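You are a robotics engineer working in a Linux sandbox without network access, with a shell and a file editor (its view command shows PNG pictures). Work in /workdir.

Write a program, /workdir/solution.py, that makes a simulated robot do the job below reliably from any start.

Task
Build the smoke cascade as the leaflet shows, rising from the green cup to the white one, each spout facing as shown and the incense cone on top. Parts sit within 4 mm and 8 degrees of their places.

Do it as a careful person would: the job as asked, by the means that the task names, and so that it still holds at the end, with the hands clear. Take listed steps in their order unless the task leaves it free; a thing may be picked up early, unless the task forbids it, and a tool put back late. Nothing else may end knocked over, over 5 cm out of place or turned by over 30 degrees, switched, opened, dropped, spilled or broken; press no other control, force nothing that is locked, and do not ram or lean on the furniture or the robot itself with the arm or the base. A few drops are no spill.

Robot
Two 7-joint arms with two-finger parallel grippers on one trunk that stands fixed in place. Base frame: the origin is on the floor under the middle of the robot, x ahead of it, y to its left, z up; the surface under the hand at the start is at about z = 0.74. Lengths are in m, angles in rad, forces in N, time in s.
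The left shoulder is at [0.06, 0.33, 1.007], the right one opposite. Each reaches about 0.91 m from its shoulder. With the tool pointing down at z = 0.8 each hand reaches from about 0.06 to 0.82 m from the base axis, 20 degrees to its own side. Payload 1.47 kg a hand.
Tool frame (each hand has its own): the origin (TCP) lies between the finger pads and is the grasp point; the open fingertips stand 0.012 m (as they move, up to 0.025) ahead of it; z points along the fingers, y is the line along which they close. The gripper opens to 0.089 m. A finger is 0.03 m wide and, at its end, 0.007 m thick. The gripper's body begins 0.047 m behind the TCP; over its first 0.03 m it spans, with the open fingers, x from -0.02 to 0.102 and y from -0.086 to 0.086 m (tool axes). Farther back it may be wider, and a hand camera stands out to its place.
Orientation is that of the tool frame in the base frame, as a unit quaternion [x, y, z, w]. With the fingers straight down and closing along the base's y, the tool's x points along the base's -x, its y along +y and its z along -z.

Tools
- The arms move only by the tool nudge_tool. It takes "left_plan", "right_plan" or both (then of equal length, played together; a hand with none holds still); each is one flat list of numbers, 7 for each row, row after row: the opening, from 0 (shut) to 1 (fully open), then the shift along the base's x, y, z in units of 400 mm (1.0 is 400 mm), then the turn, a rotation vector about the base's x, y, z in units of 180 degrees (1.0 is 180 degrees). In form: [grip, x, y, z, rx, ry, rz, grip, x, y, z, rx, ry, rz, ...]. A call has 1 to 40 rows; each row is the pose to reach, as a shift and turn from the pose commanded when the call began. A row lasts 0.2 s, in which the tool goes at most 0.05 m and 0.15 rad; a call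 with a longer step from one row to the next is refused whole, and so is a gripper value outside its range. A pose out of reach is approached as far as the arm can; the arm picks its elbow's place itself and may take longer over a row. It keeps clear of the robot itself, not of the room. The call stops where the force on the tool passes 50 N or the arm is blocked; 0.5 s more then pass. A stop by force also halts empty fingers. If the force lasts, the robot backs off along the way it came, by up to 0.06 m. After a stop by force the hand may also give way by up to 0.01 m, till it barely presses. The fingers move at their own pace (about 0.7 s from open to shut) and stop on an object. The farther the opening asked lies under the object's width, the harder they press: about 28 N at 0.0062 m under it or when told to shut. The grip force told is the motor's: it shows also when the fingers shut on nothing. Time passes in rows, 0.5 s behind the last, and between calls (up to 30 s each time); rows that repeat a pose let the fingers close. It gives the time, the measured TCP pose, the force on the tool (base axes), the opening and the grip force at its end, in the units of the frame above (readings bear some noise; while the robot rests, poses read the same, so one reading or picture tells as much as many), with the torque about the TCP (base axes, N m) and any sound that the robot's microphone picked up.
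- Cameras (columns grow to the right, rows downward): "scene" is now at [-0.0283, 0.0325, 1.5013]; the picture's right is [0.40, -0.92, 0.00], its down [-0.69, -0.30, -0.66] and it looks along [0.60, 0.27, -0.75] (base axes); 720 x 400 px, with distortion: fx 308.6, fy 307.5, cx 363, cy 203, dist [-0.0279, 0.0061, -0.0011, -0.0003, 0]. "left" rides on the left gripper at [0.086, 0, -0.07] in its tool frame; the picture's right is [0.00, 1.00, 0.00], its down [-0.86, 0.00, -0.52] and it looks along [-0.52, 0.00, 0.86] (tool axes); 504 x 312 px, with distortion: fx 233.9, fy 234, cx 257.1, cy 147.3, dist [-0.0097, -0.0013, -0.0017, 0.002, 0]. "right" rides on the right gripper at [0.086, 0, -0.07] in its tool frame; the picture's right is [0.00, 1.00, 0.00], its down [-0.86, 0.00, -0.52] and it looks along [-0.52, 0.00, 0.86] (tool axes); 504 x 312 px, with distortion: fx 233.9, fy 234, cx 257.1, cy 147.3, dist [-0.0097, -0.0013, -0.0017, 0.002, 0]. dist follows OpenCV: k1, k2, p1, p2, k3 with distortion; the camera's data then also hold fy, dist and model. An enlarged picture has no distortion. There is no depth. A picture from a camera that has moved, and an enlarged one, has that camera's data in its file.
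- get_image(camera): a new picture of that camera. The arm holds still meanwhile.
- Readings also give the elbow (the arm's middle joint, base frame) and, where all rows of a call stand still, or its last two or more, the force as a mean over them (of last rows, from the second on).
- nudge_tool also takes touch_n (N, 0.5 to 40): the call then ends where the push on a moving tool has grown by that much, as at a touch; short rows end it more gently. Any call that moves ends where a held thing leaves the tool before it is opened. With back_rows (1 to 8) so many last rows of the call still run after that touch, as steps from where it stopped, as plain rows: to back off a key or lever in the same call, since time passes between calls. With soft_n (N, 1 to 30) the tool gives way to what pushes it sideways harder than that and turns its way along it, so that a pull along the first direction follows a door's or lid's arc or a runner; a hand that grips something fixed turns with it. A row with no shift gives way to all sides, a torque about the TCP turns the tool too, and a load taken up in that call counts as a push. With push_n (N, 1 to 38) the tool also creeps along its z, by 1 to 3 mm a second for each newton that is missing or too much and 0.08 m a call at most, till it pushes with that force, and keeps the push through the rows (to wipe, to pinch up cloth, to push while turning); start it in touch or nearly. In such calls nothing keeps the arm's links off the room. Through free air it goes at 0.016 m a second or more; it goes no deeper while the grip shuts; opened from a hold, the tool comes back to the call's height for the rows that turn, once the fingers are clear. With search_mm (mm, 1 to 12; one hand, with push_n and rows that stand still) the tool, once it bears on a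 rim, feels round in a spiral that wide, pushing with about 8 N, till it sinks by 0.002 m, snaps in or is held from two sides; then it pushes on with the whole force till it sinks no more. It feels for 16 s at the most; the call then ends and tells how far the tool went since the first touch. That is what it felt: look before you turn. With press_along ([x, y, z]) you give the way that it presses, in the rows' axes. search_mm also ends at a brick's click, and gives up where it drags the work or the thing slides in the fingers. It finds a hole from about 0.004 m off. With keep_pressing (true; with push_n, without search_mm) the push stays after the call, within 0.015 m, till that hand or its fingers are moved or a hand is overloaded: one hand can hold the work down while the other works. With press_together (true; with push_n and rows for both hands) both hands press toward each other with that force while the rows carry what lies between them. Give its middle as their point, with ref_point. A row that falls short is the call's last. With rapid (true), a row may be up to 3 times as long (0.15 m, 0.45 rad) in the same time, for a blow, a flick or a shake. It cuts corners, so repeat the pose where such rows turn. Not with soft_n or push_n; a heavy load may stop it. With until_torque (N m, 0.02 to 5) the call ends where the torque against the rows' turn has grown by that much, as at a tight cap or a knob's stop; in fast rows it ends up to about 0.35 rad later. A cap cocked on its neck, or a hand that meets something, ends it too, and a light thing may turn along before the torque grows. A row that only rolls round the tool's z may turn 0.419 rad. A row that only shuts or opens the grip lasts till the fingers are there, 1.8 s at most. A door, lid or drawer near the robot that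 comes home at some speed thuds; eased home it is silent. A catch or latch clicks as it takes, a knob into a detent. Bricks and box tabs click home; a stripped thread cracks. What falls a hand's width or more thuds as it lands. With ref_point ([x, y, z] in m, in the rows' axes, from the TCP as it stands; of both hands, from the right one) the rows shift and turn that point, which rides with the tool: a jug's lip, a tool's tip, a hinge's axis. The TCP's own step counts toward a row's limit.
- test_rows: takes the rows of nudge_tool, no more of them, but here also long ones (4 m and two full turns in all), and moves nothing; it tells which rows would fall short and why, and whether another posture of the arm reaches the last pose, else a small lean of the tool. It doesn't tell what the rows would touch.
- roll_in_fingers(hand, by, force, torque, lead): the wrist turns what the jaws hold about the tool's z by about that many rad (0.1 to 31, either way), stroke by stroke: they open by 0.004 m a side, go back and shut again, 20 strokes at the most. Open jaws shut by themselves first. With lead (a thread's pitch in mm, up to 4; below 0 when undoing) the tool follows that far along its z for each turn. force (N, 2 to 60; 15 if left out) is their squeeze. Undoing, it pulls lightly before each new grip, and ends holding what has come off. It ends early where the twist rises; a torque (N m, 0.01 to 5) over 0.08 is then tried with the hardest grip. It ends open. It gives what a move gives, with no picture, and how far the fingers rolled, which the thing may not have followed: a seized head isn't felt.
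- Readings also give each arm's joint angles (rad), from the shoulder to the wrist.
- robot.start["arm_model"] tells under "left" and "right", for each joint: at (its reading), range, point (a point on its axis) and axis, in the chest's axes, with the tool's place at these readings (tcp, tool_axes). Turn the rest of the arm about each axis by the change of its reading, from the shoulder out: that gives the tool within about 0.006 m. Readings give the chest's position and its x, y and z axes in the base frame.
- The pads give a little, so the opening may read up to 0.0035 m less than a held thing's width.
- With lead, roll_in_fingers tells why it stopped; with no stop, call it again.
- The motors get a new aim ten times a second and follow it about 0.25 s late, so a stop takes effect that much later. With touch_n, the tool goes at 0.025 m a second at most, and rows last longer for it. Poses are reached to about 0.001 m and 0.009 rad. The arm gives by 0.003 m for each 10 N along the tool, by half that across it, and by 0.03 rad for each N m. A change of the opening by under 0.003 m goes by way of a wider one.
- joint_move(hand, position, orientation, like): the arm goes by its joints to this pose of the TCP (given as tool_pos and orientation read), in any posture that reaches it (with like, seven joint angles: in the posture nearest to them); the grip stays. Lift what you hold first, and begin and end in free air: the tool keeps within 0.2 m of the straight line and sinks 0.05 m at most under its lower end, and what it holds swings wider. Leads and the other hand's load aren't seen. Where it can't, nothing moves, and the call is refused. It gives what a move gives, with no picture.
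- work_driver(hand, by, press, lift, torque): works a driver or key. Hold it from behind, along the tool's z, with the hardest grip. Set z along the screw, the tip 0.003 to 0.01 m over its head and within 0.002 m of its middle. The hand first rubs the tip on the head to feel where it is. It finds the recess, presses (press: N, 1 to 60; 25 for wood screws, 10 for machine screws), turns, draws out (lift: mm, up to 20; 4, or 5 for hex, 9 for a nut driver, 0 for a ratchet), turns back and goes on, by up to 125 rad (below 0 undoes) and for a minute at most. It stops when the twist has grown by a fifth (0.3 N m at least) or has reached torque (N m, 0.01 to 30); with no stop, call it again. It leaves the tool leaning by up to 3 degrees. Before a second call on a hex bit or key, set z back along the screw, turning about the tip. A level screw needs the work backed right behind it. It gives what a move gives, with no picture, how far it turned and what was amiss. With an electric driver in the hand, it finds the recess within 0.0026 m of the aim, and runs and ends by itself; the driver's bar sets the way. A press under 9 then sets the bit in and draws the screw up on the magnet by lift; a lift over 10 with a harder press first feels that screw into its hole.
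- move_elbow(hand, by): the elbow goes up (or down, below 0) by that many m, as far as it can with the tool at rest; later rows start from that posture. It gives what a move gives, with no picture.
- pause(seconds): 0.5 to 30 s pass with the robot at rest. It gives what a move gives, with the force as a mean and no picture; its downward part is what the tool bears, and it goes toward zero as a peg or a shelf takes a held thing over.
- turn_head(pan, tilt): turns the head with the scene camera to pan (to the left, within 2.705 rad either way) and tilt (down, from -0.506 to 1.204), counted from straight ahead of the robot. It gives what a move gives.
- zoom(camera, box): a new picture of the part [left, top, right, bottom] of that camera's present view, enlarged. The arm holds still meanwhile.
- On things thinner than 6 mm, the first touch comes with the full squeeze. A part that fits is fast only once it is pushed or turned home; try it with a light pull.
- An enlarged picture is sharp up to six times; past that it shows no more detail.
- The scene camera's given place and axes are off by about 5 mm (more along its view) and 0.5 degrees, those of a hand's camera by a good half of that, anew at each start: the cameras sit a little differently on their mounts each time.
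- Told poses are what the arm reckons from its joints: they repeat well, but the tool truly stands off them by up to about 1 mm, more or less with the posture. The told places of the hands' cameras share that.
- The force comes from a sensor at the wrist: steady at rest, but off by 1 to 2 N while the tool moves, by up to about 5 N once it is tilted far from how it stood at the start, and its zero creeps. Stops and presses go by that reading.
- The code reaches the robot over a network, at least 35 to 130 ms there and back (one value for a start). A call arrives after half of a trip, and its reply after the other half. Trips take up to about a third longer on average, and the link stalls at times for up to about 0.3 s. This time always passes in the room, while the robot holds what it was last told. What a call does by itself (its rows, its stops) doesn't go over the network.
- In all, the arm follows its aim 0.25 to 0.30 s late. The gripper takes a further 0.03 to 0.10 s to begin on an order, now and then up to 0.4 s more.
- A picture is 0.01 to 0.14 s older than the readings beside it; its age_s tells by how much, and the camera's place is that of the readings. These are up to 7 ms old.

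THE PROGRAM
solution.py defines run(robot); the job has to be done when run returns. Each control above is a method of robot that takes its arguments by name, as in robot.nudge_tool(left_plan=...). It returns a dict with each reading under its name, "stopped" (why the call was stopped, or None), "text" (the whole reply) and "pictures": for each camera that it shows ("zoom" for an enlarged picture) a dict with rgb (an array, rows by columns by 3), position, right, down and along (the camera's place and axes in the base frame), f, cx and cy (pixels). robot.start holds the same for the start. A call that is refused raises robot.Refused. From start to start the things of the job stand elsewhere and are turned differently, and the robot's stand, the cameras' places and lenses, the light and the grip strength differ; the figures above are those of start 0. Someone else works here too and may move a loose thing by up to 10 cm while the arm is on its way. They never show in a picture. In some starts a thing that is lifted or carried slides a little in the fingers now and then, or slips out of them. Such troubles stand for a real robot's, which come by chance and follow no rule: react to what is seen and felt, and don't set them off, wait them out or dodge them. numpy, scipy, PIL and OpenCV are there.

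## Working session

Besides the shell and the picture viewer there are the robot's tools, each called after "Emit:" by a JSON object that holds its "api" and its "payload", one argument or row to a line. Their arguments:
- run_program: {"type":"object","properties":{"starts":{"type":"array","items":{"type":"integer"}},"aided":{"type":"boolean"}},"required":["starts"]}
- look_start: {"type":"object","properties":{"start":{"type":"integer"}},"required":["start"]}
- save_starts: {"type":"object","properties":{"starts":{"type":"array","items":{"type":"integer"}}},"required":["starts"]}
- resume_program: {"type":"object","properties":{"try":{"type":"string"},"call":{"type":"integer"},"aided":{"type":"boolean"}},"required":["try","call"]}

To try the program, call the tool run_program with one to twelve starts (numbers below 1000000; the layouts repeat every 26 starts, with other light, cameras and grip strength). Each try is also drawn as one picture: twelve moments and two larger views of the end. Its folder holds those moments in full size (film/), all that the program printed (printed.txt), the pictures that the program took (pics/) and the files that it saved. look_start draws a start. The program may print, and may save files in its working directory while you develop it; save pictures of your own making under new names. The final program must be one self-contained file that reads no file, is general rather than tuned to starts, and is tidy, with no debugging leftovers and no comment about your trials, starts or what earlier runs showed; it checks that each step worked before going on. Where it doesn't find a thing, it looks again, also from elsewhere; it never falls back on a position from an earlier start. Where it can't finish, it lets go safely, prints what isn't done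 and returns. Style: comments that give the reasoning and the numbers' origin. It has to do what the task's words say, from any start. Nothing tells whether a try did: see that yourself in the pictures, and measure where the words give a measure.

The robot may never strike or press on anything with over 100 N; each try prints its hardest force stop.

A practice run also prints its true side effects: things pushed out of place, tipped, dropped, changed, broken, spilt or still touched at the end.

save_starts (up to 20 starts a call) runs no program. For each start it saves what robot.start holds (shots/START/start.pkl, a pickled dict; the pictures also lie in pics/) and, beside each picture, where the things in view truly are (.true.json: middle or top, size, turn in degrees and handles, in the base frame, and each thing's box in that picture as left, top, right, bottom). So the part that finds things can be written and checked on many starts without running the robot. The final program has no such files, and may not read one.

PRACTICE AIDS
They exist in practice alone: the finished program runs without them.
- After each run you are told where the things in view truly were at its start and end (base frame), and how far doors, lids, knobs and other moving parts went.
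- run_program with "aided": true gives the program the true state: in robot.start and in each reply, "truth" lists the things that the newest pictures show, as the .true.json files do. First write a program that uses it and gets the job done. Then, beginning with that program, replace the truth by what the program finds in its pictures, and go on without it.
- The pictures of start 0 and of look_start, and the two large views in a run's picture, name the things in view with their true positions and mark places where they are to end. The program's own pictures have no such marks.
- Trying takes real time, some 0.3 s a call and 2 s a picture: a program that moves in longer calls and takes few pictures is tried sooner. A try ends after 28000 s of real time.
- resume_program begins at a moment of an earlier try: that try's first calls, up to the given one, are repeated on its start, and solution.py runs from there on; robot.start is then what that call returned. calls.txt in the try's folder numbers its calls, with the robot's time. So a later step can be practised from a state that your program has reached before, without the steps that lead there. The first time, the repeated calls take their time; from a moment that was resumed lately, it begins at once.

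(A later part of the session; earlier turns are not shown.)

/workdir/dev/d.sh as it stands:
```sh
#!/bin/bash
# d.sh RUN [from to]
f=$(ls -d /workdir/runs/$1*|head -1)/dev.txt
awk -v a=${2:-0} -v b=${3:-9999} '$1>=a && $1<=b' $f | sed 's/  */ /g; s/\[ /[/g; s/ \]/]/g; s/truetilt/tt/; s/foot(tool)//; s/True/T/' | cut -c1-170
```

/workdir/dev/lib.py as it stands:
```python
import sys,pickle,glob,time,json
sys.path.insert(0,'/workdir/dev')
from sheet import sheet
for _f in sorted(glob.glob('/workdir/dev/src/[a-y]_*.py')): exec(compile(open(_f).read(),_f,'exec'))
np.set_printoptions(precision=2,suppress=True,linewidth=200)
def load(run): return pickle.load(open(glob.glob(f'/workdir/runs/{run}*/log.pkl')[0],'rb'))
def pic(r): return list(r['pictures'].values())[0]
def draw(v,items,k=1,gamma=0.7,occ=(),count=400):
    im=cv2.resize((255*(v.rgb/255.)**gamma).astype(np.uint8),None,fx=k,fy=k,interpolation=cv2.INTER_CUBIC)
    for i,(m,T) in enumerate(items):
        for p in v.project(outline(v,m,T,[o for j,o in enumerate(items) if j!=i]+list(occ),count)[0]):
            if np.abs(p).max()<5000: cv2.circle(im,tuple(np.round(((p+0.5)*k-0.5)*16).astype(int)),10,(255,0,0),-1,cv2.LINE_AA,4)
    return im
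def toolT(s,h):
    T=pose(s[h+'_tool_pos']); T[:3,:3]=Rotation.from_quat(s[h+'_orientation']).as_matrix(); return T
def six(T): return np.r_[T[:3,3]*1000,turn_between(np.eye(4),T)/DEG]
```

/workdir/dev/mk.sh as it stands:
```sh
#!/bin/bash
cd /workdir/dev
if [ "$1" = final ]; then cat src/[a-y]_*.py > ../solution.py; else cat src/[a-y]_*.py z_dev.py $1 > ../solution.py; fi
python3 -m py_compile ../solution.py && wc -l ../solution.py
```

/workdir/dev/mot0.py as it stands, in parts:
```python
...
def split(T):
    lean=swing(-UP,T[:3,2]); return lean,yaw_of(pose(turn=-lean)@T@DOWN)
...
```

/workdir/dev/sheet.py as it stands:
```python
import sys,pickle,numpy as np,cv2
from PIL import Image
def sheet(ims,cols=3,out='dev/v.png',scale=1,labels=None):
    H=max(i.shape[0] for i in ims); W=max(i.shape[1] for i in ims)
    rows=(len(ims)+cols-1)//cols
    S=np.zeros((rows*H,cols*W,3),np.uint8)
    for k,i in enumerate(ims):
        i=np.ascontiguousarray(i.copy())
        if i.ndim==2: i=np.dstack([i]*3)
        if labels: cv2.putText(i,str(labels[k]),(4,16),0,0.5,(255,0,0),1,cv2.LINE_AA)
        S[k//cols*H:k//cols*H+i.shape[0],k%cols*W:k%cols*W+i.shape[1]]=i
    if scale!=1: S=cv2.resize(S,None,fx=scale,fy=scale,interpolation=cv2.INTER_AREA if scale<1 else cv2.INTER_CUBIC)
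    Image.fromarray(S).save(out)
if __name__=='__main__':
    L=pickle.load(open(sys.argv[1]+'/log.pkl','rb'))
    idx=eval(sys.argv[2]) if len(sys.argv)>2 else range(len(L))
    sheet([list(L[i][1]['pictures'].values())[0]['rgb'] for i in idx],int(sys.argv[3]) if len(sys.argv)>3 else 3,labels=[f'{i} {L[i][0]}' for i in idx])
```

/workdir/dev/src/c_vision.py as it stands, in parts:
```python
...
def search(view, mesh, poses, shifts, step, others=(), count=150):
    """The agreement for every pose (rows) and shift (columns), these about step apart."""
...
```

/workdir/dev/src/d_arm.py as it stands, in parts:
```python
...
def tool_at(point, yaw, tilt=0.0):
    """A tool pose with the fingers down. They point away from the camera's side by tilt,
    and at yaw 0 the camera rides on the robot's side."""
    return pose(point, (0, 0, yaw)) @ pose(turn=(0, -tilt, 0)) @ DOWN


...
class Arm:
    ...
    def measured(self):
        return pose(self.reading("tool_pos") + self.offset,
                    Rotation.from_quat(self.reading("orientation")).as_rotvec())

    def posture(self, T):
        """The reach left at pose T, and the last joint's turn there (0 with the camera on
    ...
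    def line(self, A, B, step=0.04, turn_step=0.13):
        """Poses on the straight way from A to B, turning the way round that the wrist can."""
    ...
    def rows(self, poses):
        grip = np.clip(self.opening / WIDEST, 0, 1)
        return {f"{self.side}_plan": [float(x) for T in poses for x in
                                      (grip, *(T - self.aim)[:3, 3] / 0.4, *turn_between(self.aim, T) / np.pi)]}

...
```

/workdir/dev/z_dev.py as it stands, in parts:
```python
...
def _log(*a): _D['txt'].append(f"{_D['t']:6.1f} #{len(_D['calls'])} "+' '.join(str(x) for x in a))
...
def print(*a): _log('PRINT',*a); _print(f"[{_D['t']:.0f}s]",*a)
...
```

Emit:
{"api": "run_program", "payload": {
  "starts": [37,38,40,41,43,44,46,48,45,47,49,50],
  "aided": true
}}

```text
start 37: the program ran to its end; ended at 502 s after 342 calls; force stops 0; side effects: none; picture: runs/021_start37/film.png
truly, at the start (base frame, m): black basin middle [0.695, 0.015, 0.753], turned -90.0 degrees; shortest stem middle [0.728, 0.229, 0.773], turned -80.0 degrees; green spouted cup middle [0.754, -0.293, 0.756], turned 16.0 degrees; short stem middle [0.712, 0.32, 0.785], turned -80.0 degrees; yellow spouted cup middle [0.526, 0.104, 0.756], turned -53.0 degrees; long stem middle [0.737, 0.184, 0.797], turned -80.0 degrees; blue spouted cup middle [0.7, -0.145, 0.756], turned 84.0 degrees; longest stem middle [0.72, 0.274, 0.809], turned -80.0 degrees; white spouted cup middle [0.615, 0.222, 0.756], turned 103.0 degrees; brass cone collar middle [0.659, -0.267, 0.753], turned 118.0 degrees; incense cone middle [0.557, -0.096, 0.758], turned -37.0 degrees; raw paste bar middle [0.455, 0.845, 0.746], turned -90.0 degrees; raw paste bar middle [0.502, 0.845, 0.746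], turned -90.0 degrees; raw paste bar middle [0.549, 0.845, 0.746], turned -90.0 degrees; raw paste bar middle [0.596, 0.845, 0.746], turned -90.0 degrees; wooden punch middle [0.645, 0.845, 0.756], turned -90.0 degrees
truly, at the end (base frame, m): black basin middle [0.695, 0.015, 0.753], turned -90.0 degrees; shortest stem middle [0.677, -0.029, 0.773], turned 0.0 degrees; green spouted cup middle [0.67, -0.028, 0.803], turned 179.0 degrees; short stem middle [0.677, 0.015, 0.785], turned -90.0 degrees; yellow spouted cup middle [0.677, 0.008, 0.827], turned -90.0 degrees; long stem middle [0.721, 0.015, 0.797], turned -2.0 degrees; blue spouted cup middle [0.715, 0.015, 0.851], turned 175.0 degrees; longest stem middle [0.721, 0.059, 0.809], turned 180.0 degrees; white spouted cup middle [0.721, 0.053, 0.875], turned -90.0 degrees; brass cone collar middle [0.722, 0.059, 0.89], turned 50.0 degrees; incense cone middle [0.722, 0.059, 0.916], turned -13.0 degrees

start 38: the program ran to its end; ended at 213 s after 139 calls; force stops 0; side effects: none; picture: runs/021_start38/film.png
truly, at the start (base frame, m): black basin middle [0.554, 0.107, 0.753], turned -150.0 degrees; shortest stem middle [0.673, 0.326, 0.773], turned -87.0 degrees; green spouted cup middle [0.638, -0.225, 0.756], turned -13.0 degrees; short stem middle [0.669, 0.418, 0.785], turned -87.0 degrees; yellow spouted cup middle [0.542, 0.342, 0.756], turned 75.0 degrees; long stem middle [0.675, 0.28, 0.797], turned -87.0 degrees; blue spouted cup middle [0.543, -0.294, 0.756], turned -128.0 degrees; longest stem middle [0.671, 0.372, 0.809], turned -87.0 degrees; white spouted cup middle [0.502, 0.461, 0.756], turned 50.0 degrees; brass cone collar middle [0.509, -0.167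, 0.753], turned 0.0 degrees; incense cone middle [0.707, -0.037, 0.758], turned 84.0 degrees; stem holder middle [0.672, 0.349, 0.752], turned -87.0 degrees; leaflet middle [0.844, 0.216, 0.873], turned -89.0 degrees
truly, at the end (base frame, m): black basin middle [0.554, 0.107, 0.753], turned -150.0 degrees; shortest stem middle [0.507, 0.1, 0.773], turned -149.0 degrees; green spouted cup middle [0.503, 0.105, 0.803], turned 122.0 degrees; short stem middle [0.545, 0.122, 0.785], turned -150.0 degrees; yellow spouted cup middle [0.51, 0.26, 0.758], turned 131.0 degrees; long stem middle [0.675, 0.28, 0.797], turned -87.0 degrees; blue spouted cup middle [0.543, -0.294, 0.756], turned -128.0 degrees; longest stem middle [0.671, 0.372, 0.809], turned -87.0 degrees; white spouted cup middle [0.502, 0.461, 0.756], turned 50.0 degrees; brass cone collar middle [0.509, -0.167, 0.753], turned 0.0 degrees; incense cone middle [0.707, -0.037, 0.758], turned 84.0 degrees; stem holder middle [0.672, 0.349, 0.752], turned -87.0 degrees; leaflet middle [0.844, 0.216, 0.873], turned -89.0 degrees
[209s] Trying again: the left arm: stopped in row 10 (left hand): the held thing left the tool; the commanded pose is now the measured one.
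[213s] Not finished: stop for statistics.

start 40: the program ran to its end; ended at 359 s after 265 calls; force stops 0; side effects: cascade collar is still touched; picture: runs/021_start40/film.png
truly, at the start (base frame, m): black basin middle [0.621, 0.029, 0.753], turned -100.0 degrees; shortest stem middle [0.643, 0.226, 0.773], turned -93.0 degrees; green spouted cup middle [0.538, -0.281, 0.756], turned -101.0 degrees; short stem middle [0.647, 0.318, 0.785], turned -93.0 degrees; yellow spouted cup middle [0.546, 0.205, 0.756], turned -115.0 degrees; long stem middle [0.641, 0.18, 0.797], turned -93.0 degrees; blue spouted cup middle [0.508, -0.163, 0.756], turned -79.0 degrees; longest stem middle [0.645, 0.272, 0.809], turned -93.0 degrees; white spouted cup middle [0.485, 0.356, 0.756], turned 86.0 degrees; brass cone collar middle [0.736, -0.212, 0.753], turned -61.0 degrees; incense cone middle [0.654, -0.364, 0.758], turned 103.0 degrees; raw paste bar middle [0.452, 0.845, 0.746], turned -90.0 degrees; raw paste bar middle [0.499, 0.845, 0.746], turned -90.0 degrees; raw paste bar middle [0.405, 0.845, 0.746], turned -90.0 degrees; raw paste bar middle [0.546, 0.845, 0.746], turned -90.0 degrees; wooden punch middle [0.595, 0.845, 0.756], turned -90.0 degrees
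truly, at the end (base frame, m): black basin middle [0.621, 0.029, 0.753], turned -101.0 degrees; shortest stem middle [0.595, -0.011, 0.773], turned -100.0 degrees; green spouted cup middle [0.589, -0.011, 0.803], turned 170.0 degrees; short stem middle [0.603, 0.032, 0.785], turned -100.0 degrees; yellow spouted cup middle [0.602, 0.026, 0.827], turned -100.0 degrees; long stem middle [0.646, 0.024, 0.797], turned 170.0 degrees; blue spouted cup middle [0.64, 0.025, 0.851], turned 170.0 degrees; longest stem middle [0.654, 0.067, 0.809], turned -11.0 degrees; white spouted cup middle [0.653, 0.061, 0.875], turned -101.0 degrees; brass cone collar middle [0.658, 0.02, 0.921], turned -32.0 degrees; incense cone middle [0.654, -0.364, 0.758], turned 103.0 degrees; leaflet middle [0.854, 0.045, 0.873], turned -91.0 degrees; stem holder middle [0.644, 0.249, 0.752], turned -93.0 degrees
[354s] Trying again: the right arm: it fell short.
[356s] Trying again: the right arm: it fell short.
[359s] Not finished: stop for statistics.

start 41: the program ran to its end; ended at 444 s after 368 calls; force stops 0; side effects: none; picture: runs/021_start41/film.png
truly, at the start (base frame, m): black basin middle [0.696, 0.088, 0.753], turned -98.0 degrees; shortest stem middle [0.724, 0.328, 0.773], turned -88.0 degrees; green spouted cup middle [0.679, -0.193, 0.756], turned 151.0 degrees; short stem middle [0.721, 0.42, 0.785], turned -88.0 degrees; yellow spouted cup middle [0.53, 0.026, 0.756], turned -172.0 degrees; long stem middle [0.725, 0.282, 0.797], turned -88.0 degrees; blue spouted cup middle [0.701, -0.089, 0.756], turned 115.0 degrees; longest stem middle [0.723, 0.374, 0.809], turned -88.0 degrees; white spouted cup middle [0.592, 0.44, 0.756], turned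 19.0 degrees; brass cone collar middle [0.525, -0.045, 0.753], turned -169.0 degrees; incense cone middle [0.768, -0.117, 0.758], turned 129.0 degrees; raw paste bar middle [0.455, 0.895, 0.746], turned -90.0 degrees; raw paste bar middle [0.502, 0.895, 0.746], turned -90.0 degrees
truly, at the end (base frame, m): black basin middle [0.696, 0.088, 0.753], turned -98.0 degrees; green spouted cup middle [0.666, 0.048, 0.803], turned 172.0 degrees; short stem middle [0.678, 0.09, 0.785], turned -98.0 degrees; yellow spouted cup middle [0.678, 0.084, 0.827], turned -98.0 degrees; blue spouted cup middle [0.715, 0.085, 0.851], turned 175.0 degrees; longest stem middle [0.728, 0.128, 0.809], turned -98.0 degrees; white spouted cup middle [0.727, 0.122, 0.875], turned -98.0 degrees; brass cone collar middle [0.525, -0.045, 0.753], turned -169.0 degrees; leaflet middle [0.914, 0.065, 0.873], turned -90.0 degrees
[423s] Trying again: the collar is not where it was a moment before.
[440s] Trying again: the collar is not where it was a moment before.
[444s] Not finished: stop for statistics.

start 43: the program ran to its end; ended at 444 s after 311 calls; force stops 0; side effects: none; picture: runs/021_start43/film.png
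truly, at the start (base frame, m): black basin middle [0.646, 0.095, 0.753], turned -88.0 degrees; shortest stem middle [0.688, 0.3, 0.773], turned -108.0 degrees; green spouted cup middle [0.698, -0.049, 0.756], turned -9.0 degrees; short stem middle [0.716, 0.388, 0.785], turned -108.0 degrees; yellow spouted cup middle [0.488, 0.388, 0.756], turned 158.0 degrees; long stem middle [0.675, 0.256, 0.797], turned -108.0 degrees; blue spouted cup middle [0.673, -0.21, 0.756], turned -83.0 degrees; longest stem middle [0.702, 0.344, 0.809], turned -108.0 degrees; white spouted cup middle [0.478, 0.129, 0.756], turned -53.0 degrees; brass cone collar middle [0.478, -0.322, 0.753], turned 123.0 degrees; incense cone middle [0.715, -0.115, 0.758], turned 122.0 degrees; raw paste bar middle [0.405, 0.895, 0.746], turned -90.0 degrees; raw paste bar middle [0.452, 0.895, 0.746], turned -90.0 degrees
truly, at the end (base frame, m): black basin middle [0.646, 0.095, 0.753], turned -89.0 degrees; shortest stem middle [0.629, 0.051, 0.773], turned -90.0 degrees; green spouted cup middle [0.623, 0.051, 0.803], turned 177.0 degrees; short stem middle [0.628, 0.094, 0.785], turned -89.0 degrees; yellow spouted cup middle [0.628, 0.088, 0.827], turned -90.0 degrees; long stem middle [0.672, 0.096, 0.797], turned -178.0 degrees; blue spouted cup middle [0.666, 0.096, 0.851], turned -178.0 degrees; longest stem middle [0.671, 0.14, 0.809], turned 2.0 degrees; white spouted cup middle [0.671, 0.134, 0.875], turned -88.0 degrees; brass cone collar middle [0.671, 0.14, 0.89], turned 152.0 degrees; incense cone middle [0.671, 0.14, 0.916], turned 149.0 degrees

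start 44: the program ran to its end; ended at 417 s after 322 calls; force stops 0; side effects: none; picture: runs/021_start44/film.png
truly, at the start (base frame, m): black basin middle [0.563, 0.091, 0.753], turned -6.0 degrees; shortest stem middle [0.81, 0.261, 0.773], turned -73.0 degrees; green spouted cup middle [0.539, -0.311, 0.756], turned 82.0 degrees; short stem middle [0.783, 0.349, 0.785], turned -73.0 degrees; yellow spouted cup middle [0.545, 0.43, 0.756], turned -169.0 degrees; long stem middle [0.823, 0.217, 0.797], turned -73.0 degrees; blue spouted cup middle [0.491, -0.088, 0.756], turned -57.0 degrees; longest stem middle [0.797, 0.305, 0.809], turned -73.0 degrees; white spouted cup middle [0.498, 0.322, 0.756], turned -78.0 degrees; brass cone collar middle [0.493, -0.22, 0.753], turned 153.0 degrees; incense cone middle [0.6, -0.059, 0.758], turned 154.0 degrees
truly, at the end (base frame, m): black basin middle [0.563, 0.091, 0.753], turned -6.0 degrees; shortest stem middle [0.605, 0.069, 0.773], turned -96.0 degrees; green spouted cup middle [0.604, 0.063, 0.803], turned -96.0 degrees; short stem middle [0.561, 0.074, 0.785], turned -96.0 degrees; yellow spouted cup middle [0.567, 0.073, 0.827], turned -6.0 degrees; long stem middle [0.565, 0.117, 0.797], turned -7.0 degrees; blue spouted cup middle [0.564, 0.111, 0.851], turned -96.0 degrees; longest stem middle [0.521, 0.122, 0.809], turned -96.0 degrees; white spouted cup middle [0.527, 0.121, 0.875], turned -6.0 degrees; brass cone collar middle [0.522, 0.122, 0.89], turned -167.0 degrees; incense cone middle [0.522, 0.123, 0.916], turned 171.0 degrees

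start 46: the program ran to its end; ended at 448 s after 323 calls; force stops 0; side effects: none; picture: runs/021_start46/film.png
truly, at the start (base frame, m): black basin middle [0.602, -0.077, 0.753], turned -96.0 degrees; shortest stem middle [0.66, 0.213, 0.773], turned -95.0 degrees; green spouted cup middle [0.505, 0.086, 0.756], turned -149.0 degrees; short stem middle [0.668, 0.305, 0.785], turned -95.0 degrees; yellow spouted cup middle [0.432, 0.312, 0.756], turned 47.0 degrees; long stem middle [0.655, 0.168, 0.797], turned -95.0 degrees; blue spouted cup middle [0.609, -0.301, 0.756], turned 160.0 degrees; longest stem middle [0.664, 0.259, 0.809], turned -95.0 degrees; white spouted cup middle [0.582, 0.402, 0.756], turned 152.0 degrees; brass cone collar middle [0.456, -0.037, 0.753], turned -3.0 degrees; incense cone middle [0.49, -0.239, 0.758], turned 38.0 degrees; stem holder middle [0.662, 0.236, 0.752], turned -95.0 degrees; leaflet middle [0.814, 0.065, 0.873], turned -90.0 degrees
truly, at the end (base frame, m): black basin middle [0.602, -0.077, 0.753], turned -96.0 degrees; shortest stem middle [0.58, -0.119, 0.773], turned -96.0 degrees; green spouted cup middle [0.574, -0.119, 0.803], turned 174.0 degrees; short stem middle [0.585, -0.076, 0.785], turned -96.0 degrees; yellow spouted cup middle [0.584, -0.082, 0.827], turned -96.0 degrees; long stem middle [0.628, -0.08, 0.797], turned -6.0 degrees; blue spouted cup middle [0.622, -0.08, 0.851], turned 174.0 degrees; longest stem middle [0.633, -0.036, 0.809], turned -6.0 degrees; white spouted cup middle [0.632, -0.043, 0.875], turned -96.0 degrees; brass cone collar middle [0.632, -0.036, 0.89], turned -9.0 degrees; incense cone middle [0.633, -0.036, 0.916], turned 56.0 degrees

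start 48: the program ran to its end; ended at 329 s after 234 calls; force stops 0; side effects: cascade stem4 is still touched; picture: runs/021_start48/film.png
truly, at the start (base frame, m): black basin middle [0.563, -0.119, 0.753], turned -69.0 degrees; shortest stem middle [0.655, 0.221, 0.773], turned -87.0 degrees; green spouted cup middle [0.386, -0.089, 0.756], turned 97.0 degrees; short stem middle [0.65, 0.312, 0.785], turned -87.0 degrees; yellow spouted cup middle [0.487, 0.418, 0.756], turned -136.0 degrees; long stem middle [0.657, 0.175, 0.797], turned -87.0 degrees; blue spouted cup middle [0.509, -0.285, 0.756], turned -116.0 degrees; longest stem middle [0.653, 0.266, 0.809], turned -87.0 degrees; white spouted cup middle [0.442, 0.205, 0.756], turned -178.0 degrees; brass cone collar middle [0.664, -0.348, 0.753], turned -99.0 degrees; incense cone middle [0.717, -0.32, 0.758], turned -82.0 degrees; raw paste bar middle [0.449, 0.845, 0.746], turned -90.0 degrees; wooden punch middle [0.545, 0.845, 0.756], turned -90.0 degrees; raw paste bar middle [0.496, 0.845, 0.746], turned -90.0 degrees; raw paste bar middle [0.402, 0.845, 0.746], turned -90.0 degrees; wooden punch middle [0.593, 0.845, 0.756], turned -90.0 degrees
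truly, at the end (base frame, m): black basin middle [0.563, -0.119, 0.753], turned -69.0 degrees; shortest stem middle [0.561, -0.167, 0.773], turned -70.0 degrees; green spouted cup middle [0.555, -0.169, 0.803], turned -160.0 degrees; short stem middle [0.546, -0.126, 0.785], turned -69.0 degrees; yellow spouted cup middle [0.548, -0.132, 0.827], turned -69.0 degrees; long stem middle [0.587, -0.11, 0.797], turned -159.0 degrees; blue spouted cup middle [0.581, -0.113, 0.851], turned -160.0 degrees; longest stem middle [0.555, -0.053, 0.86], turned 20.0 degrees; white spouted cup middle [0.442, 0.205, 0.756], turned -178.0 degrees; brass cone collar middle [0.664, -0.348, 0.753], turned -99.0 degrees; incense cone middle [0.717, -0.32, 0.758], turned -82.0 degrees; leaflet middle [0.799, -0.006, 0.873], turned -91.0 degrees; stem holder middle [0.654, 0.243, 0.752], turned -87.0 degrees
[324s] Trying again: the left arm: it fell short.
[325s] Trying again: the left arm: it fell short.
[329s] Not finished: stop for statistics.

start 45: the program ran to its end; ended at 108 s after 61 calls; force stops 0; side effects: none; picture: runs/021_start45/film.png
truly, at the start (base frame, m): black basin middle [0.499, 0.483, 0.753], turned 54.0 degrees; shortest stem middle [0.413, 0.673, 0.773], turned -46.0 degrees; green spouted cup middle [0.617, 0.137, 0.756], turned -179.0 degrees; short stem middle [0.349, 0.739, 0.785], turned -46.0 degrees; long stem middle [0.445, 0.639, 0.797], turned -46.0 degrees; blue spouted cup middle [0.34, 0.389, 0.756], turned -146.0 degrees; longest stem middle [0.381, 0.706, 0.809], turned -46.0 degrees; white spouted cup middle [0.285, 0.442, 0.756], turned -136.0 degrees; brass cone collar middle [0.612, 0.256, 0.753],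 turned -19.0 degrees; incense cone middle [0.785, 0.267, 0.758], turned -31.0 degrees; stem holder middle [0.397, 0.689, 0.752], turned -46.0 degrees; leaflet middle [0.659, 0.628, 0.873], turned -46.0 degrees
truly, at the end (base frame, m): black basin middle [0.499, 0.483, 0.753], turned 54.0 degrees; shortest stem middle [0.413, 0.673, 0.773], turned -46.0 degrees; green spouted cup middle [0.617, 0.137, 0.756], turned -179.0 degrees; short stem middle [0.349, 0.739, 0.785], turned -46.0 degrees; yellow spouted cup middle [0.191, 0.597, 0.756], turned -89.0 degrees; long stem middle [0.445, 0.639, 0.797], turned -46.0 degrees; blue spouted cup middle [0.34, 0.389, 0.756], turned -146.0 degrees; longest stem middle [0.381, 0.706, 0.809], turned -46.0 degrees; white spouted cup middle [0.285, 0.442, 0.756], turned -136.0 degrees; brass cone collar middle [0.612, 0.256, 0.753], turned -19.0 degrees; incense cone middle [0.785, 0.267, 0.758], turned -31.0 degrees
[108s] Not finished: the leaflet is not to be seen.

start 47: the program ran to its end; ended at 112 s after 67 calls; force stops 0; side effects: none; picture: runs/021_start47/film.png
truly, at the start (base frame, m): black basin middle [0.494, 0.442, 0.753], turned -136.0 degrees; shortest stem middle [0.383, 0.6, 0.773], turned -12.0 degrees; green spouted cup middle [0.444, 0.259, 0.756], turned 87.0 degrees; short stem middle [0.293, 0.618, 0.785], turned -12.0 degrees; yellow spouted cup middle [0.317, 0.408, 0.756], turned -175.0 degrees; long stem middle [0.428, 0.591, 0.797], turned -12.0 degrees; blue spouted cup middle [0.707, 0.141, 0.756], turned -171.0 degrees; longest stem middle [0.338, 0.609, 0.809], turned -12.0 degrees; white spouted cup middle [0.211, 0.523, 0.756], turned -86.0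 degrees; brass cone collar middle [0.659, 0.248, 0.753], turned -49.0 degrees; incense cone middle [0.78, 0.357, 0.758], turned -99.0 degrees; stem holder middle [0.361, 0.605, 0.752], turned -12.0 degrees
truly, at the end (base frame, m): black basin middle [0.494, 0.442, 0.753], turned -136.0 degrees; shortest stem middle [0.383, 0.6, 0.773], turned -12.0 degrees; green spouted cup middle [0.444, 0.259, 0.756], turned 87.0 degrees; short stem middle [0.293, 0.618, 0.785], turned -12.0 degrees; yellow spouted cup middle [0.317, 0.408, 0.756], turned -175.0 degrees; long stem middle [0.428, 0.591, 0.797], turned -12.0 degrees; blue spouted cup middle [0.707, 0.141, 0.756], turned -171.0 degrees; longest stem middle [0.338, 0.609, 0.809], turned -12.0 degrees; white spouted cup middle [0.211, 0.523, 0.756], turned -86.0 degrees; brass cone collar middle [0.659, 0.248, 0.753], turned -49.0 degrees; incense cone middle [0.78, 0.357, 0.758], turned -99.0 degrees
[112s] Not finished: the leaflet is not to be seen.

start 49: the program ran to its end; ended at 107 s after 57 calls; force stops 0; side effects: none; picture: runs/021_start49/film.png
truly, at the start (base frame, m): black basin middle [0.705, 0.091, 0.753], turned -83.0 degrees; shortest stem middle [0.735, 0.309, 0.773], turned -78.0 degrees; green spouted cup middle [0.746, -0.263, 0.756], turned 122.0 degrees; short stem middle [0.715, 0.399, 0.785], turned -78.0 degrees; yellow spouted cup middle [0.538, 0.296, 0.756], turned -109.0 degrees; long stem middle [0.744, 0.264, 0.797], turned -78.0 degrees; blue spouted cup middle [0.627, -0.092, 0.756], turned 9.0 degrees; longest stem middle [0.725, 0.354, 0.809], turned -78.0 degrees; white spouted cup middle [0.625, 0.246, 0.756], turned -164.0 degrees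; brass cone collar middle [0.707, -0.058, 0.753], turned 2.0 degrees; incense cone middle [0.568, -0.051, 0.758], turned -88.0 degrees; raw paste bar middle [0.455, 0.895, 0.746], turned -90.0 degrees; raw paste bar middle [0.502, 0.895, 0.746], turned -90.0 degrees
truly, at the end (base frame, m): black basin middle [0.705, 0.091, 0.753], turned -83.0 degrees; shortest stem middle [0.735, 0.309, 0.773], turned -78.0 degrees; green spouted cup middle [0.746, -0.263, 0.756], turned 122.0 degrees; short stem middle [0.715, 0.399, 0.785], turned -78.0 degrees; yellow spouted cup middle [0.538, 0.296, 0.756], turned -109.0 degrees; long stem middle [0.744, 0.264, 0.797], turned -78.0 degrees; blue spouted cup middle [0.627, -0.092, 0.756], turned 9.0 degrees; longest stem middle [0.725, 0.354, 0.809], turned -78.0 degrees; white spouted cup middle [0.625, 0.246, 0.756], turned -164.0 degrees; brass cone collar middle [0.707, -0.058, 0.753], turned 2.0 degrees; incense cone middle [0.568, -0.051, 0.758], turned -88.0 degrees; stem holder middle [0.73, 0.331, 0.752], turned -78.0 degrees
[107s] Not finished: the leaflet is not to be seen.

start 50: the program ran to its end; ended at 437 s after 314 calls; force stops 0; side effects: none; picture: runs/021_start50/film.png
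truly, at the start (base frame, m): black basin middle [0.585, 0.048, 0.753], turned 97.0 degrees; shortest stem middle [0.733, 0.189, 0.773], turned -87.0 degrees; green spouted cup middle [0.713, -0.296, 0.756], turned 134.0 degrees; short stem middle [0.727, 0.281, 0.785], turned -87.0 degrees; yellow spouted cup middle [0.706, -0.113, 0.756], turned -92.0 degrees; long stem middle [0.736, 0.143, 0.797], turned -87.0 degrees; blue spouted cup middle [0.547, -0.13, 0.756], turned 4.0 degrees; longest stem middle [0.73, 0.235, 0.809], turned -87.0 degrees; white spouted cup middle [0.699, 0.404, 0.756], turned 136.0 degrees; brass cone collar middle [0.802, -0.365, 0.753], turned 157.0 degrees; incense cone middle [0.664, -0.184, 0.758], turned 175.0 degrees; stem holder middle [0.732, 0.212, 0.752], turned -87.0 degrees; leaflet middle [0.912, 0.024, 0.873], turned -91.0 degrees
truly, at the end (base frame, m): black basin middle [0.585, 0.048, 0.753], turned 97.0 degrees; shortest stem middle [0.597, 0.094, 0.773], turned -83.0 degrees; green spouted cup middle [0.603, 0.095, 0.803], turned 7.0 degrees; short stem middle [0.603, 0.051, 0.785], turned 97.0 degrees; yellow spouted cup middle [0.602, 0.057, 0.827], turned 98.0 degrees; long stem middle [0.559, 0.045, 0.797], turned 98.0 degrees; blue spouted cup middle [0.565, 0.046, 0.851], turned 7.0 degrees; longest stem middle [0.564, 0.001, 0.809], turned -83.0 degrees; white spouted cup middle [0.563, 0.007, 0.875], turned 97.0 degrees; brass cone collar middle [0.565, 0.002, 0.89], turned -173.0 degrees; incense cone middle [0.565, 0.003, 0.916], turned -156.0 degrees
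```

```bash
cd /workdir/dev; for s in 40 48; do ./d.sh 021_start$s | grep -B3 MOVEFAIL | cut -c1-260; grep MOVEFAIL ../runs/021_start$s/dev.txt | sed 's/  */ /g'|cut -c90-; echo; done; ./d.sh 021_start41 400 425; for s in 45 47 49; do ./d.sh 021_start$s | grep leaflet | head -7; done; python3 slides.py 021 020_start34
```

```text
 332.3 #253 PLAN collar right tilt8 post[72.7 0.2] stop None 0.6s
 343.8 #257 v63 track collar T m0.91 sh1.00 d[-2.5 1.5] [0. 0. -0.] err [-0.7 0.3 0.6] 0.0 tt 0
 347.4 #259 lower 25.0 left 0.1 F[-0.2, 0.6, 0.0] side[0.3 0.2]
 354.3 #263 MOVEFAIL [642.6 59.9 972.6 -169.2 -52.7 -11.8] [656.9 18. 951.4 -171.9 -44.3 -11.7] [3.063, -1.183, -1.646, 1.044, -1.258, 1.578, 0.468] (np.float64(0.0248197
 354.3 #263 PRINT Trying again: the right arm: it fell short.
 354.3 #263 STATE
 355.5 #264 MOVEFAIL [642.6 59.9 972.6 -169.2 -52.7 -11.8] [655.9 18.1 952.2 -172. -44.1 -11.9] [3.06, -1.211, -1.595, 1.047, -1.309, 1.604, 0.478] (np.float64(0.02481975
3 -11.7] [3.063, -1.183, -1.646, 1.044, -1.258, 1.578, 0.468] (np.float64(0.024819750334966195), np.float64(-0.013801179319125445))
1 -11.9] [3.06, -1.211, -1.595, 1.047, -1.309, 1.604, 0.478] (np.float64(0.024819750334966195), np.float64(-0.013801179319125445))

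 301.4 #221 PLAN longest stem left tilt0 post[115.2 -0.2] stop None 0.1s
 311.0 #225 v53 track longest stem T m0.91 sh0.85 d[-2.3 2.3] [0. 0. -0.1] err [-2.5 -0.1 0.] -0.3 tt 0
 314.7 #227 lower 25.0 left 0.4 F[-0.4, 0.4, 0.1] side[0.3 -0.1]
 324.5 #232 MOVEFAIL [570. -68.9 928.8 102.6 147.9 -0.] [553.5 -54.7 928.9 -103.2 -147.3 -0.] [3.065, -1.019, -1.812, 1.299, -0.974, 1.52, 3.056] (np.float64(0.0531496615
 324.5 #232 PRINT Trying again: the left arm: it fell short.
 324.5 #232 STATE
 325.4 #233 MOVEFAIL [570. -68.9 928.8 102.6 147.9 -0.] [555. -55. 929.4 -103. -147.5 0.2] [3.067, -1.019, -1.813, 1.292, -0.972, 1.52, 3.053] (np.float64(0.0531496615462
3 -0. ] [3.065, -1.019, -1.812, 1.299, -0.974, 1.52, 3.056] (np.float64(0.05314966154629053), np.float64(-2.5917027077646013))
.2] [3.067, -1.019, -1.813, 1.292, -0.972, 1.52, 3.053] (np.float64(0.05314966154629053), np.float64(-2.5917027077646013))

 403.8 #335 v71 track collar False m0.05 sh1.00 d[4.5 -0.2] [0. 0. 0.] err [19.1 9.2 0.6] -0.0 tt 0
 405.6 #337 v72 track collar False m0.05 sh1.00 d[2.7 3.8] [0. 0. 0.] err [17.2 13.2 0.6] -0.0 tt 0
 409.8 #339 v73 track collar T m0.35 sh1.00 d[4.2 -3.3] [0. 0. -0.] err [18.7 6.1 0.7] -0.0 tt 0
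 409.8 #339 PLAN collar left tilt8 post[133.9 -1.1] stop None 1.1s
 412.5 #341 v74 track collar False m0.21 sh1.00 d[0.5 -0.6] [0. 0. 0.] err [19.3 5.5 0.7] -0.0 tt 0
 414.2 #343 v75 track collar T m0.36 sh1.00 d[0.4 -0.6] [0. -0. 0.] err [19.2 5.6 0.7] -0.0 tt 0
 414.2 #343 PLAN collar left tilt8 post[133.2 -1.1] stop None 1.0s
 416.8 #345 v76 track collar False m0.22 sh1.00 d[-0.1 -0.2] [-0. -0. -0.] err [19.1 5.3 0.7] -0.0 tt 0
 418.5 #347 v77 track collar T m0.34 sh1.00 d[-0.1 0.1] [0. 0. 0.] err [19.1 5.7 0.7] -0.0 tt 0
 418.5 #347 PLAN collar left tilt8 post[133.4 -1.1] stop None 1.1s
 421.1 #349 v78 track collar False m0.22 sh1.00 d[-0.4 -0.1] [0. -0. -0.] err [18.7 5.6 0.7] -0.0 tt 0
 422.8 #351 v79 track collar T m0.32 sh1.00 d[0.2 0.2] [-0. 0. -0.] err [19.3 5.9 0.7] -0.0 tt 0
 422.8 #351 PRINT Trying again: the collar is not where it was a moment before.
 422.8 #351 STATE
 422.8 #351 PLAN collar left tilt8 post[133.4 -1.1] stop None 1.1s
 25.9 #26 v1 find leaflet T 0.6s 
 42.7 #30 v7 track leaflet False m0.61 sh0.40 d[4.8 2.5] [-0. 0. 0.4] 
 49.4 #32 v8 track leaflet False m0.63 sh0.44 d[19.4 -12.4] [-0. -0. 0.4] 
 51.3 #34 v9 find leaflet False 1.2s 
 59.4 #36 v10 find leaflet False 1.1s 
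 65.2 #43 v14 find leaflet False 8.9s 
 73.0 #45 v15 find leaflet False 2.1s 
 27.2 #26 v1 find leaflet T 3.6s 
 44.8 #30 v7 track leaflet False m0.51 sh0.41 d[13.6 -26.] [-0. 0. 0.2] 
 51.5 #32 v8 track leaflet False m0.55 sh0.49 d[-5.3 -8.9] [0. 0. 0.4] 
 53.5 #34 v9 find leaflet T 0.5s 
 55.6 #36 v10 track leaflet False m0.49 sh0.47 d[22.1 -18.2] [-0. 0. 0.7] 
 62.9 #38 v11 track leaflet False m0.51 sh0.41 d[15.9 -13.5] [-0. 0. 0.7] 
 64.6 #40 v12 find leaflet False 0.2s 
 26.0 #26 v1 find leaflet T 1.9s 
 49.2 #35 v13 find leaflet T 2.5s 
 57.8 #37 v14 find leaflet False 0.3s 
 69.1 #40 v15 find leaflet False 0.6s 
 72.3 #42 v16 find leaflet False 0.4s 
 76.2 #44 v17 find leaflet False 0.4s 
 79.5 #46 v18 find leaflet False 0.5s 
021_start37
  #41 69.3 shortest stem slid [-0.6  0.3  2.9] tilt 0->0 w0.0121 
  #181 257.3 blue spouted cup moved [67.  6.  0.] yaw 84.0->89.0 tilt 0
  #183 259.4 blue spouted cup moved [17.  2.  0.] yaw 89.0->89.0 tilt 0
021_start38
  #65 105.5 green spouted cup moved [-14. -50.   0.] yaw -13.0->-18.0 tilt 0
021_start40
021_start41
021_start43
021_start44
  #78 114.7 green spouted cup slid [-2.  -1.2  0.3] tilt 0->0 w0.0551 
021_start45
021_start46
021_start47
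021_start48
021_start49
021_start50
020_start34
```

```bash
cd /workdir/dev; python3 - <<'E'
from lib import *
s=pickle.load(open('../shots/0/start.pkl','rb'))
for h in('left','right'):
    m=s['arm_model'][h]; print(h,[k for k in m]); 
    for j in m['joints'] if 'joints' in m else []: print('  ',{k:np.round(v,3).tolist() for k,v in j.items()})
    print({k:v for k,v in m.items() if k!='joints'})
for run,h in(('021_start40','right'),('021_start48','left')):
    L=load(run); last=None
    for i,(n,kw,r) in enumerate(L['calls']):
        if n=='nudge_tool' and h+'_plan' in kw and len(kw[h+'_plan'])>7*5 and 'touch_n' not in kw and i>150:
            print(i+1,np.round(r[h+'_tool_pos'],2),np.round(r[h+'_joint angles'],1),np.round(r[h+'_elbow'],2))
E
```

```text
left ['at', 'range', 'point', 'axis', 'slides', 'tcp', 'tool_axes']
{'at': [1.64619, -1.01316, -1.1123, 2.20784, -0.86481, 1.55893, -2.30261], 'range': [[-3.05433, 3.05433], [-2.02458, 2.05949], [-3.05433, 3.05433], [-0.05236, 3.15905], [-3.05433, 3.05433], [-1.65806, 3.10669], [-3.05433, 3.05433]], 'point': [[0.06, 0.33, 0.0], [0.06, 0.33, 0.0], [0.0787, 0.5779, 0.155], [0.1248, 0.5621, 0.1748], [0.3975, 0.3457, 0.2206], [0.3975, 0.3457, 0.2206], [0.4481, 0.2891, 0.1236]], 'axis': [[0.0, 0.0, -1.0], [0.9972, -0.0754, 0.0], [-0.064, -0.8461, -0.5291], [0.4771, 0.4398, -0.7609], [-0.6666, 0.7453, 0.0128], [0.7454, 0.6666, 0.0], [0.0006, -0.0008, 1.0]], 'slides': [False, False, False, False, False, False, False], 'tcp': [0.448, 0.2892, -0.0262], 'tool_axes': [[-1.0, 0.0021, 0.0006], [0.0021, 1.0, 0.0008], [-0.0006, 0.0008, -1.0]]}
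right ['at', 'range', 'point', 'axis', 'slides', 'tcp', 'tool_axes']
{'at': [0.50265, 0.02793, 0.10071, 1.91306, -0.00297, 1.19974, -2.53719], 'range': [[-3.05433, 3.05433], [-2.02458, 2.05949], [-3.05433, 3.05433], [-0.05236, 3.15905], [-3.05433, 3.05433], [-1.65806, 3.10669], [-3.05433, 3.05433]], 'point': [[0.06, -0.33, 0.0], [0.06, -0.33, 0.0], [0.0672, -0.3261, 0.2929], [0.1104, -0.2963, 0.2914], [0.3963, -0.0991, 0.2398], [0.3963, -0.0991, 0.2398], [0.4589, -0.0559, 0.1429]], 'axis': [[0.0, 0.0, 1.0], [-0.4817, 0.8763, 0.0], [0.0245, 0.0134, 0.9996], [-0.5673, 0.8235, 0.0028], [0.7671, 0.5298, -0.3617], [-0.5682, 0.8229, 0.0001], [0.0008, 0.0006, -1.0]], 'slides': [False, False, False, False, False, False, False], 'tcp': [0.459, -0.0558, -0.0069], 'tool_axes': [[-1.0, 0.0001, -0.0008], [0.0001, 1.0, 0.0006], [0.0008, 0.0006, -1.0]]}
256 [ 0.73 -0.21  0.83] [ 2.7 -1.  -2.2  1.3 -0.9  1.1  0.6] [ 0.32 -0.39  1.13]
263 [0.66 0.02 0.95] [ 3.1 -1.2 -1.6  1.  -1.3  1.6  0.5] [ 0.34 -0.3   1.11]
168 [0.66 0.17 0.9 ] [ 0.8  0.7 -0.8  1.4  0.4  1.2  1.7] [0.24 0.19 1.2 ]
175 [ 0.59 -0.11  0.98] [ 0.9  0.9 -0.5  0.8  0.2  1.5  1. ] [0.23 0.14 1.16]
195 [ 0.47 -0.27  0.92] [ 1.2  0.8 -0.4  1.1  0.1  1.   0.6] [0.16 0.1  1.17]
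198 [0.26 0.52 1.09] [ 0.7 -1.2 -0.7  2.2 -0.7  1.9  0.9] [-0.12  0.51  1.16]
224 [0.65 0.26 0.92] [ 2.4 -0.9 -1.9  1.5 -0.8  1.4  0.6] [0.27 0.45 1.18]
231 [ 0.52 -0.03  0.93] [ 3.1 -0.7 -2.1  1.6 -0.6  1.3  2.9] [0.26 0.3  1.22]
```

```bash
cd /workdir/dev; python3 - <<'E'
from lib import *
L=load('021_start38')
for n,kw,r in L['calls'][-5:]:
    print(n,r.get('time'),r.get('left_tool_pos'),r.get('left_width'),[(x['centre'],x['tilt'],x['yaw']) for x in r.get('truth',[]) if 'yellow' in x['name']])
print([x for x in r['truth'] if 'yellow' in x['name']])
E
./d.sh 021_start37 255 330; ./d.sh 021_start41 | grep collar | head -3; python3 show.py 021_start41 71 73 75 5
```

```text
nudge_tool 203.5 [0.5408, 0.3379, 0.7793] 0.052 [([0.543, 0.342, 0.756], 0, 75.0)]
nudge_tool 205.0 [0.5403, 0.3377, 0.7985] 0.052 [([0.542, 0.342, 0.775], 0, 75.0)]
nudge_tool 206.5 [0.5403, 0.3374, 0.8238] 0.052 [([0.542, 0.341, 0.8], 0, 75.0)]
nudge_tool 209.1 [0.5378, 0.2432, 0.8547] 0.0464 [([0.51, 0.26, 0.758], 54, 131.0)]
pause 212.8 [0.538, 0.2447, 0.8544] 0.0464 [([0.51, 0.26, 0.758], 54, 131.0)]
[{'name': 'yellow spouted cup', 'centre': [0.51, 0.26, 0.758], 'size': [0.065, 0.053, 0.032], 'yaw': 131.0, 'tilt': 54, 'foot_top_z': [0.727, 0.789]}]
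 257.3 #182 v45 track blue cup False m0.07 sh1.00 d[-0.2 0.3] [0. 0. 1.] err [-85. -7.6 0.2] -3.5 tt 0
 259.4 #184 v46 track blue cup False m0.02 sh1.00 d[2.8 -3.3] [-0. 0. -0.1] err [-81.9 -11.2 0.2] -4.6 tt 0
 263.7 #186 v47 track blue cup False m0.02 sh1.00 d[4.5 3.3] [-0. -0. -3.2] err [-79.8 -4.6 0.2] -7.7 tt 0
 266.8 #188 v48 find blue cup T 0.3s err [0.1 -0.3 0.1] -0.4 tt 0
 269.7 #190 v49 track blue cup T m0.78 sh1.00 d[0.8 -0.5] [0. 0. 0.2] err [0.9 -0.7 0.1] -0.2 tt 0
 269.7 #190 PLAN blue cup right tilt24 post[35.6 -1.1] stop [520. 40.] 3.7s
 276.6 #192 v50 track blue cup T m0.84 sh1.00 d[-1. -0.4] [-0. 0. -0.4] err [-0.1 -1.1 0.2] -0.6 tt 0
 280.3 #194 lower 25.0 left 0.5 F[0.3, -0.2, 0.5] side[0.7 -0.5]
 291.0 #200 v51 grip blue cup w48.8 m0.77 [-0.3 -0.2 0.3] [0. -0.4 -0.1] err [2. -0.3 -0.8] -0.0 tt 0
 294.0 #202 lower 14.0 left 5.7 F[0.2, 0.1, 0.3] touch side[-0.6 -0.]
 296.9 #204 PLAN blue cup left tilt16 post[199.4 -0.2] stop None 0.0s
 309.5 #208 v52 track blue cup T m0.78 sh1.00 d[-1.6 1.2] [0. 0. 0.1] err [-0.1 1.2 0.2] 0.1 tt 0
 313.2 #210 lower 25.0 left 0.1 F[-0.5, 0.1, 0.1] side[0.5 -0.1]
 320.9 #216 v53 grip blue cup w48.1 m0.60 [0.2 0. -1.2] [-0.1 -0.3 0.3] err [-0. -0.4 1.2] 4.0 tt 1
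 320.9 #216 v54 track long stem T m0.75 sh0.82 d[0.5 0.8] [0. -0. 0.2] err [-0.7 0.3 0.] 0.4 tt 0
 25.8 #26 v5 find collar T 3.1s err [-0.4 1.9 0.6] -0.0 tt 0
 41.3 #28 v8 track collar T m0.52 sh1.00 d[15. 7.6] [-0. -0. 0.] err [14.6 9.4 0.6] -0.0 tt 0
 396.2 #330 PLAN collar left tilt8 post[143.1 1.] stop None 1.2s
```

View /workdir/dev/v.png

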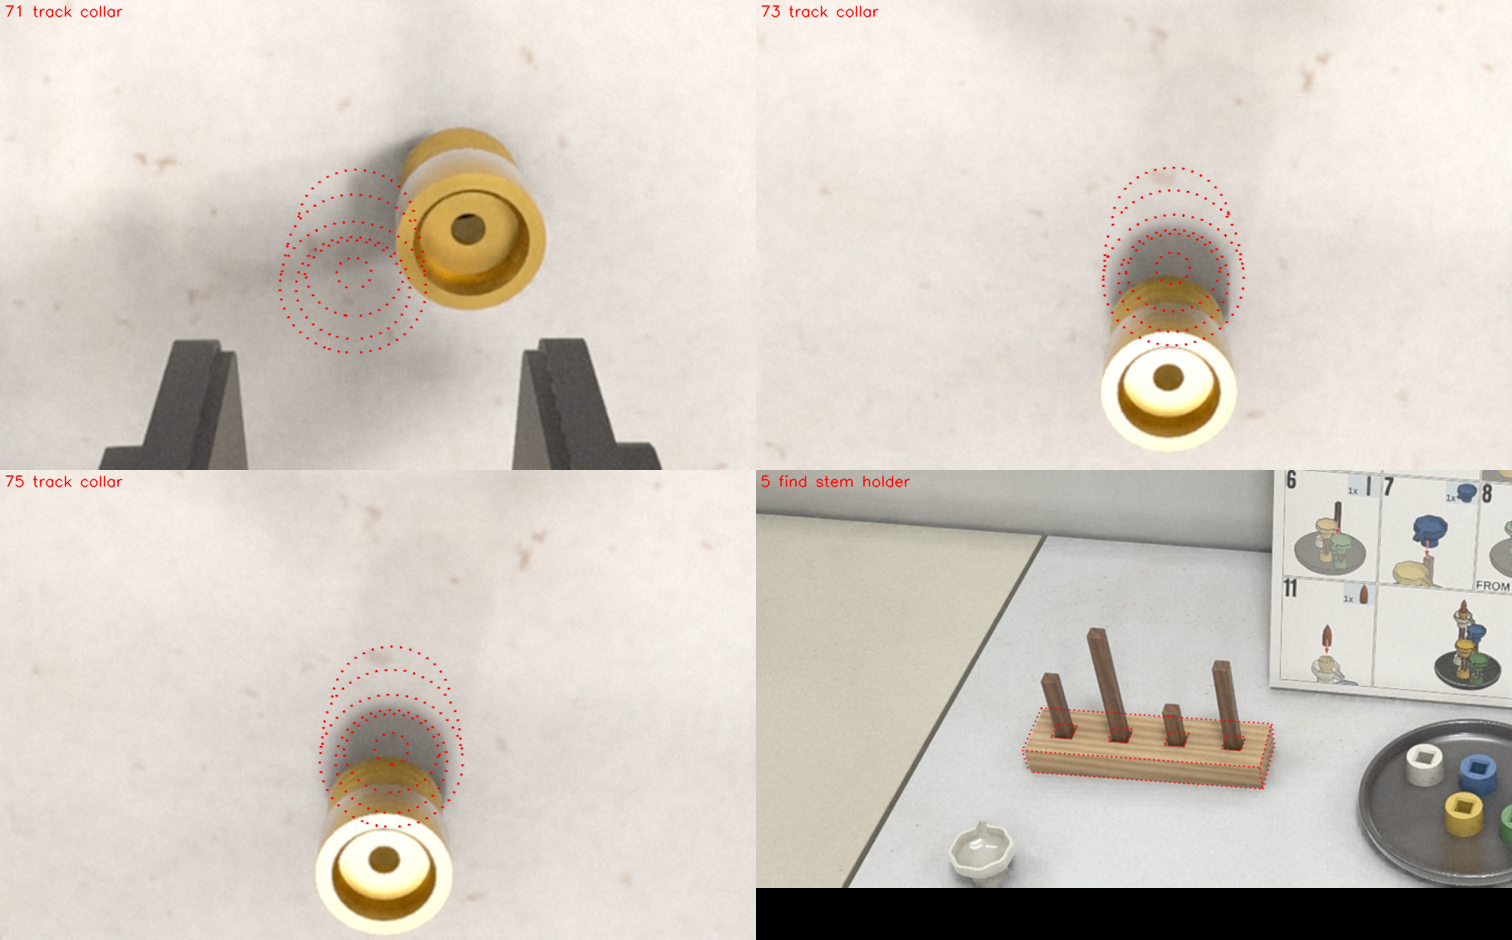

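```bash
cd /workdir/dev; cat > stats.py <<'E'
import re,glob,sys,collections,numpy as np
S=collections.defaultdict(list)
for pat in sys.argv[1:]:
  for f in glob.glob(f'/workdir/runs/{pat}*/dev.txt'):
    for l in open(f):
        m=re.search(r'v\d+ (track|grip) ([a-z ]+?) (True|False|w[\d.]+) m(-?[\d.]+) (?:sh([\d.]+))?.*err \[(.*?)\] (\S+)',l)
        if m:
            e=np.array(m[6].split(),float); n=m[2].split()[-1]; bad=np.hypot(*e[:2])>5.5
            S[m[1],n,'BAD' if bad else 'ok'].append((float(m[4]),float(m[5] or 1),np.hypot(*e[:2]),abs(float(m[7])),abs(e[2])))
for k in sorted(S):
    a=np.array(S[k]); print(k,len(a),'m',np.sort(a[:,0])[-5:] if k[2]=='BAD' else np.percentile(a[:,0],[0,3,10,50]).round(2),'sh',a[:,1].min(),'err',np.percentile(a[:,2],[50,95]).round(1),'yaw',np.percentile(a[:,3],[95,100]).round(1),'z',np.percentile(a[:,4],[95,100]).round(1))
E
python3 stats.py 021 020_start34
cat > x3.py <<'E'
def _run(robot):
    a=Arm(robot.robot,'left'); a.robot=robot
    r=robot.joint_move(hand='left',position=[0.53,0.33,1.07],orientation=Rotation.from_matrix(tool_at((0,0,0),np.pi)[:3,:3]).as_quat().tolist(),like=[-0.3,0.3,0.3,1.6,-0.1,1.3,0]); _log(r['text'][:700])
    r=robot.joint_move(hand='right',position=[0.53,-0.33,1.07],orientation=Rotation.from_matrix(tool_at((0,0,0),np.pi)[:3,:3]).as_quat().tolist(),like=[-0.3,0.3,0.3,1.6,-0.1,1.3,0]); _log(r['right_joint angles'],r['right_elbow'],r['time'])
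    a.reply=r; a.aim=a.measured()
    for T in (tool_at((0.5,0.2,0.76),np.pi,0.8),tool_at((0.5,0.2,0.76),np.pi,-0.8),tool_at((0.7,0.1,0.76),np.pi,0.8),tool_at((0.5,0.2,0.76),0.1,0.8)):
        r=robot.test_rows(**a.rows(a.line(a.aim,T,0.1,0.4))); _log(a.posture(T),{k:v for k,v in r.items() if k!='pictures'})
E
./mk.sh x3.py
```

```text
('grip', 'collar', 'ok') 12 m [0.61 0.61 0.63 0.74] sh 1.0 err [0.9 3. ] yaw [0. 0.] z [1.5 1.8]
('grip', 'cone', 'ok') 12 m [0.76 0.76 0.76 0.84] sh 1.0 err [1.4 3.2] yaw [0. 0.] z [1.  1.1]
('grip', 'cup', 'ok') 75 m [0.59 0.59 0.62 0.72] sh 1.0 err [1.3 2.6] yaw [3.9 4.2] z [1.9 2.8]
('grip', 'stem', 'ok') 83 m [0.64 0.66 0.68 0.77] sh 1.0 err [1.  2.7] yaw [0.9 1. ] z [2.4 6.3]
('track', 'basin', 'ok') 131 m [0.45 0.48 0.62 0.78] sh 0.09 err [1.3 3.2] yaw [1.3 1.8] z [1. 1.]
('track', 'collar', 'BAD') 19 m [0.35 0.35 0.35 0.36 0.52] sh 1.0 err [20.  22.3] yaw [0. 0.] z [0.7 0.7]
('track', 'collar', 'ok') 33 m [0.3  0.51 0.73 0.83] sh 0.62 err [0.9 2.4] yaw [0. 0.] z [0.7 0.7]
('track', 'cone', 'BAD') 1 m [0.9] sh 1.0 err [5.7 5.7] yaw [0. 0.] z [0.3 0.3]
('track', 'cone', 'ok') 20 m [0.63 0.66 0.69 0.9 ] sh 0.73 err [1.4 2.8] yaw [0. 0.] z [0.6 0.6]
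('track', 'cup', 'BAD') 10 m [0.07 0.14 0.18 0.26 0.62] sh 0.92 err [51.9 84.1] yaw [19.7 21.9] z [0.2 0.2]
('track', 'cup', 'ok') 130 m [0.42 0.57 0.61 0.77] sh 0.36 err [1.3 2.7] yaw [1.6 5. ] z [0.2 0.2]
('track', 'holder', 'ok') 10 m [0.78 0.79 0.8  0.86] sh 0.8 err [1.4 2. ] yaw [0.8 1. ] z [0. 0.]
('track', 'stem', 'ok') 113 m [0.5  0.6  0.71 0.81] sh 0.39 err [1.6 2.7] yaw [1.  4.9] z [0. 0.]
1456 ../solution.py
```

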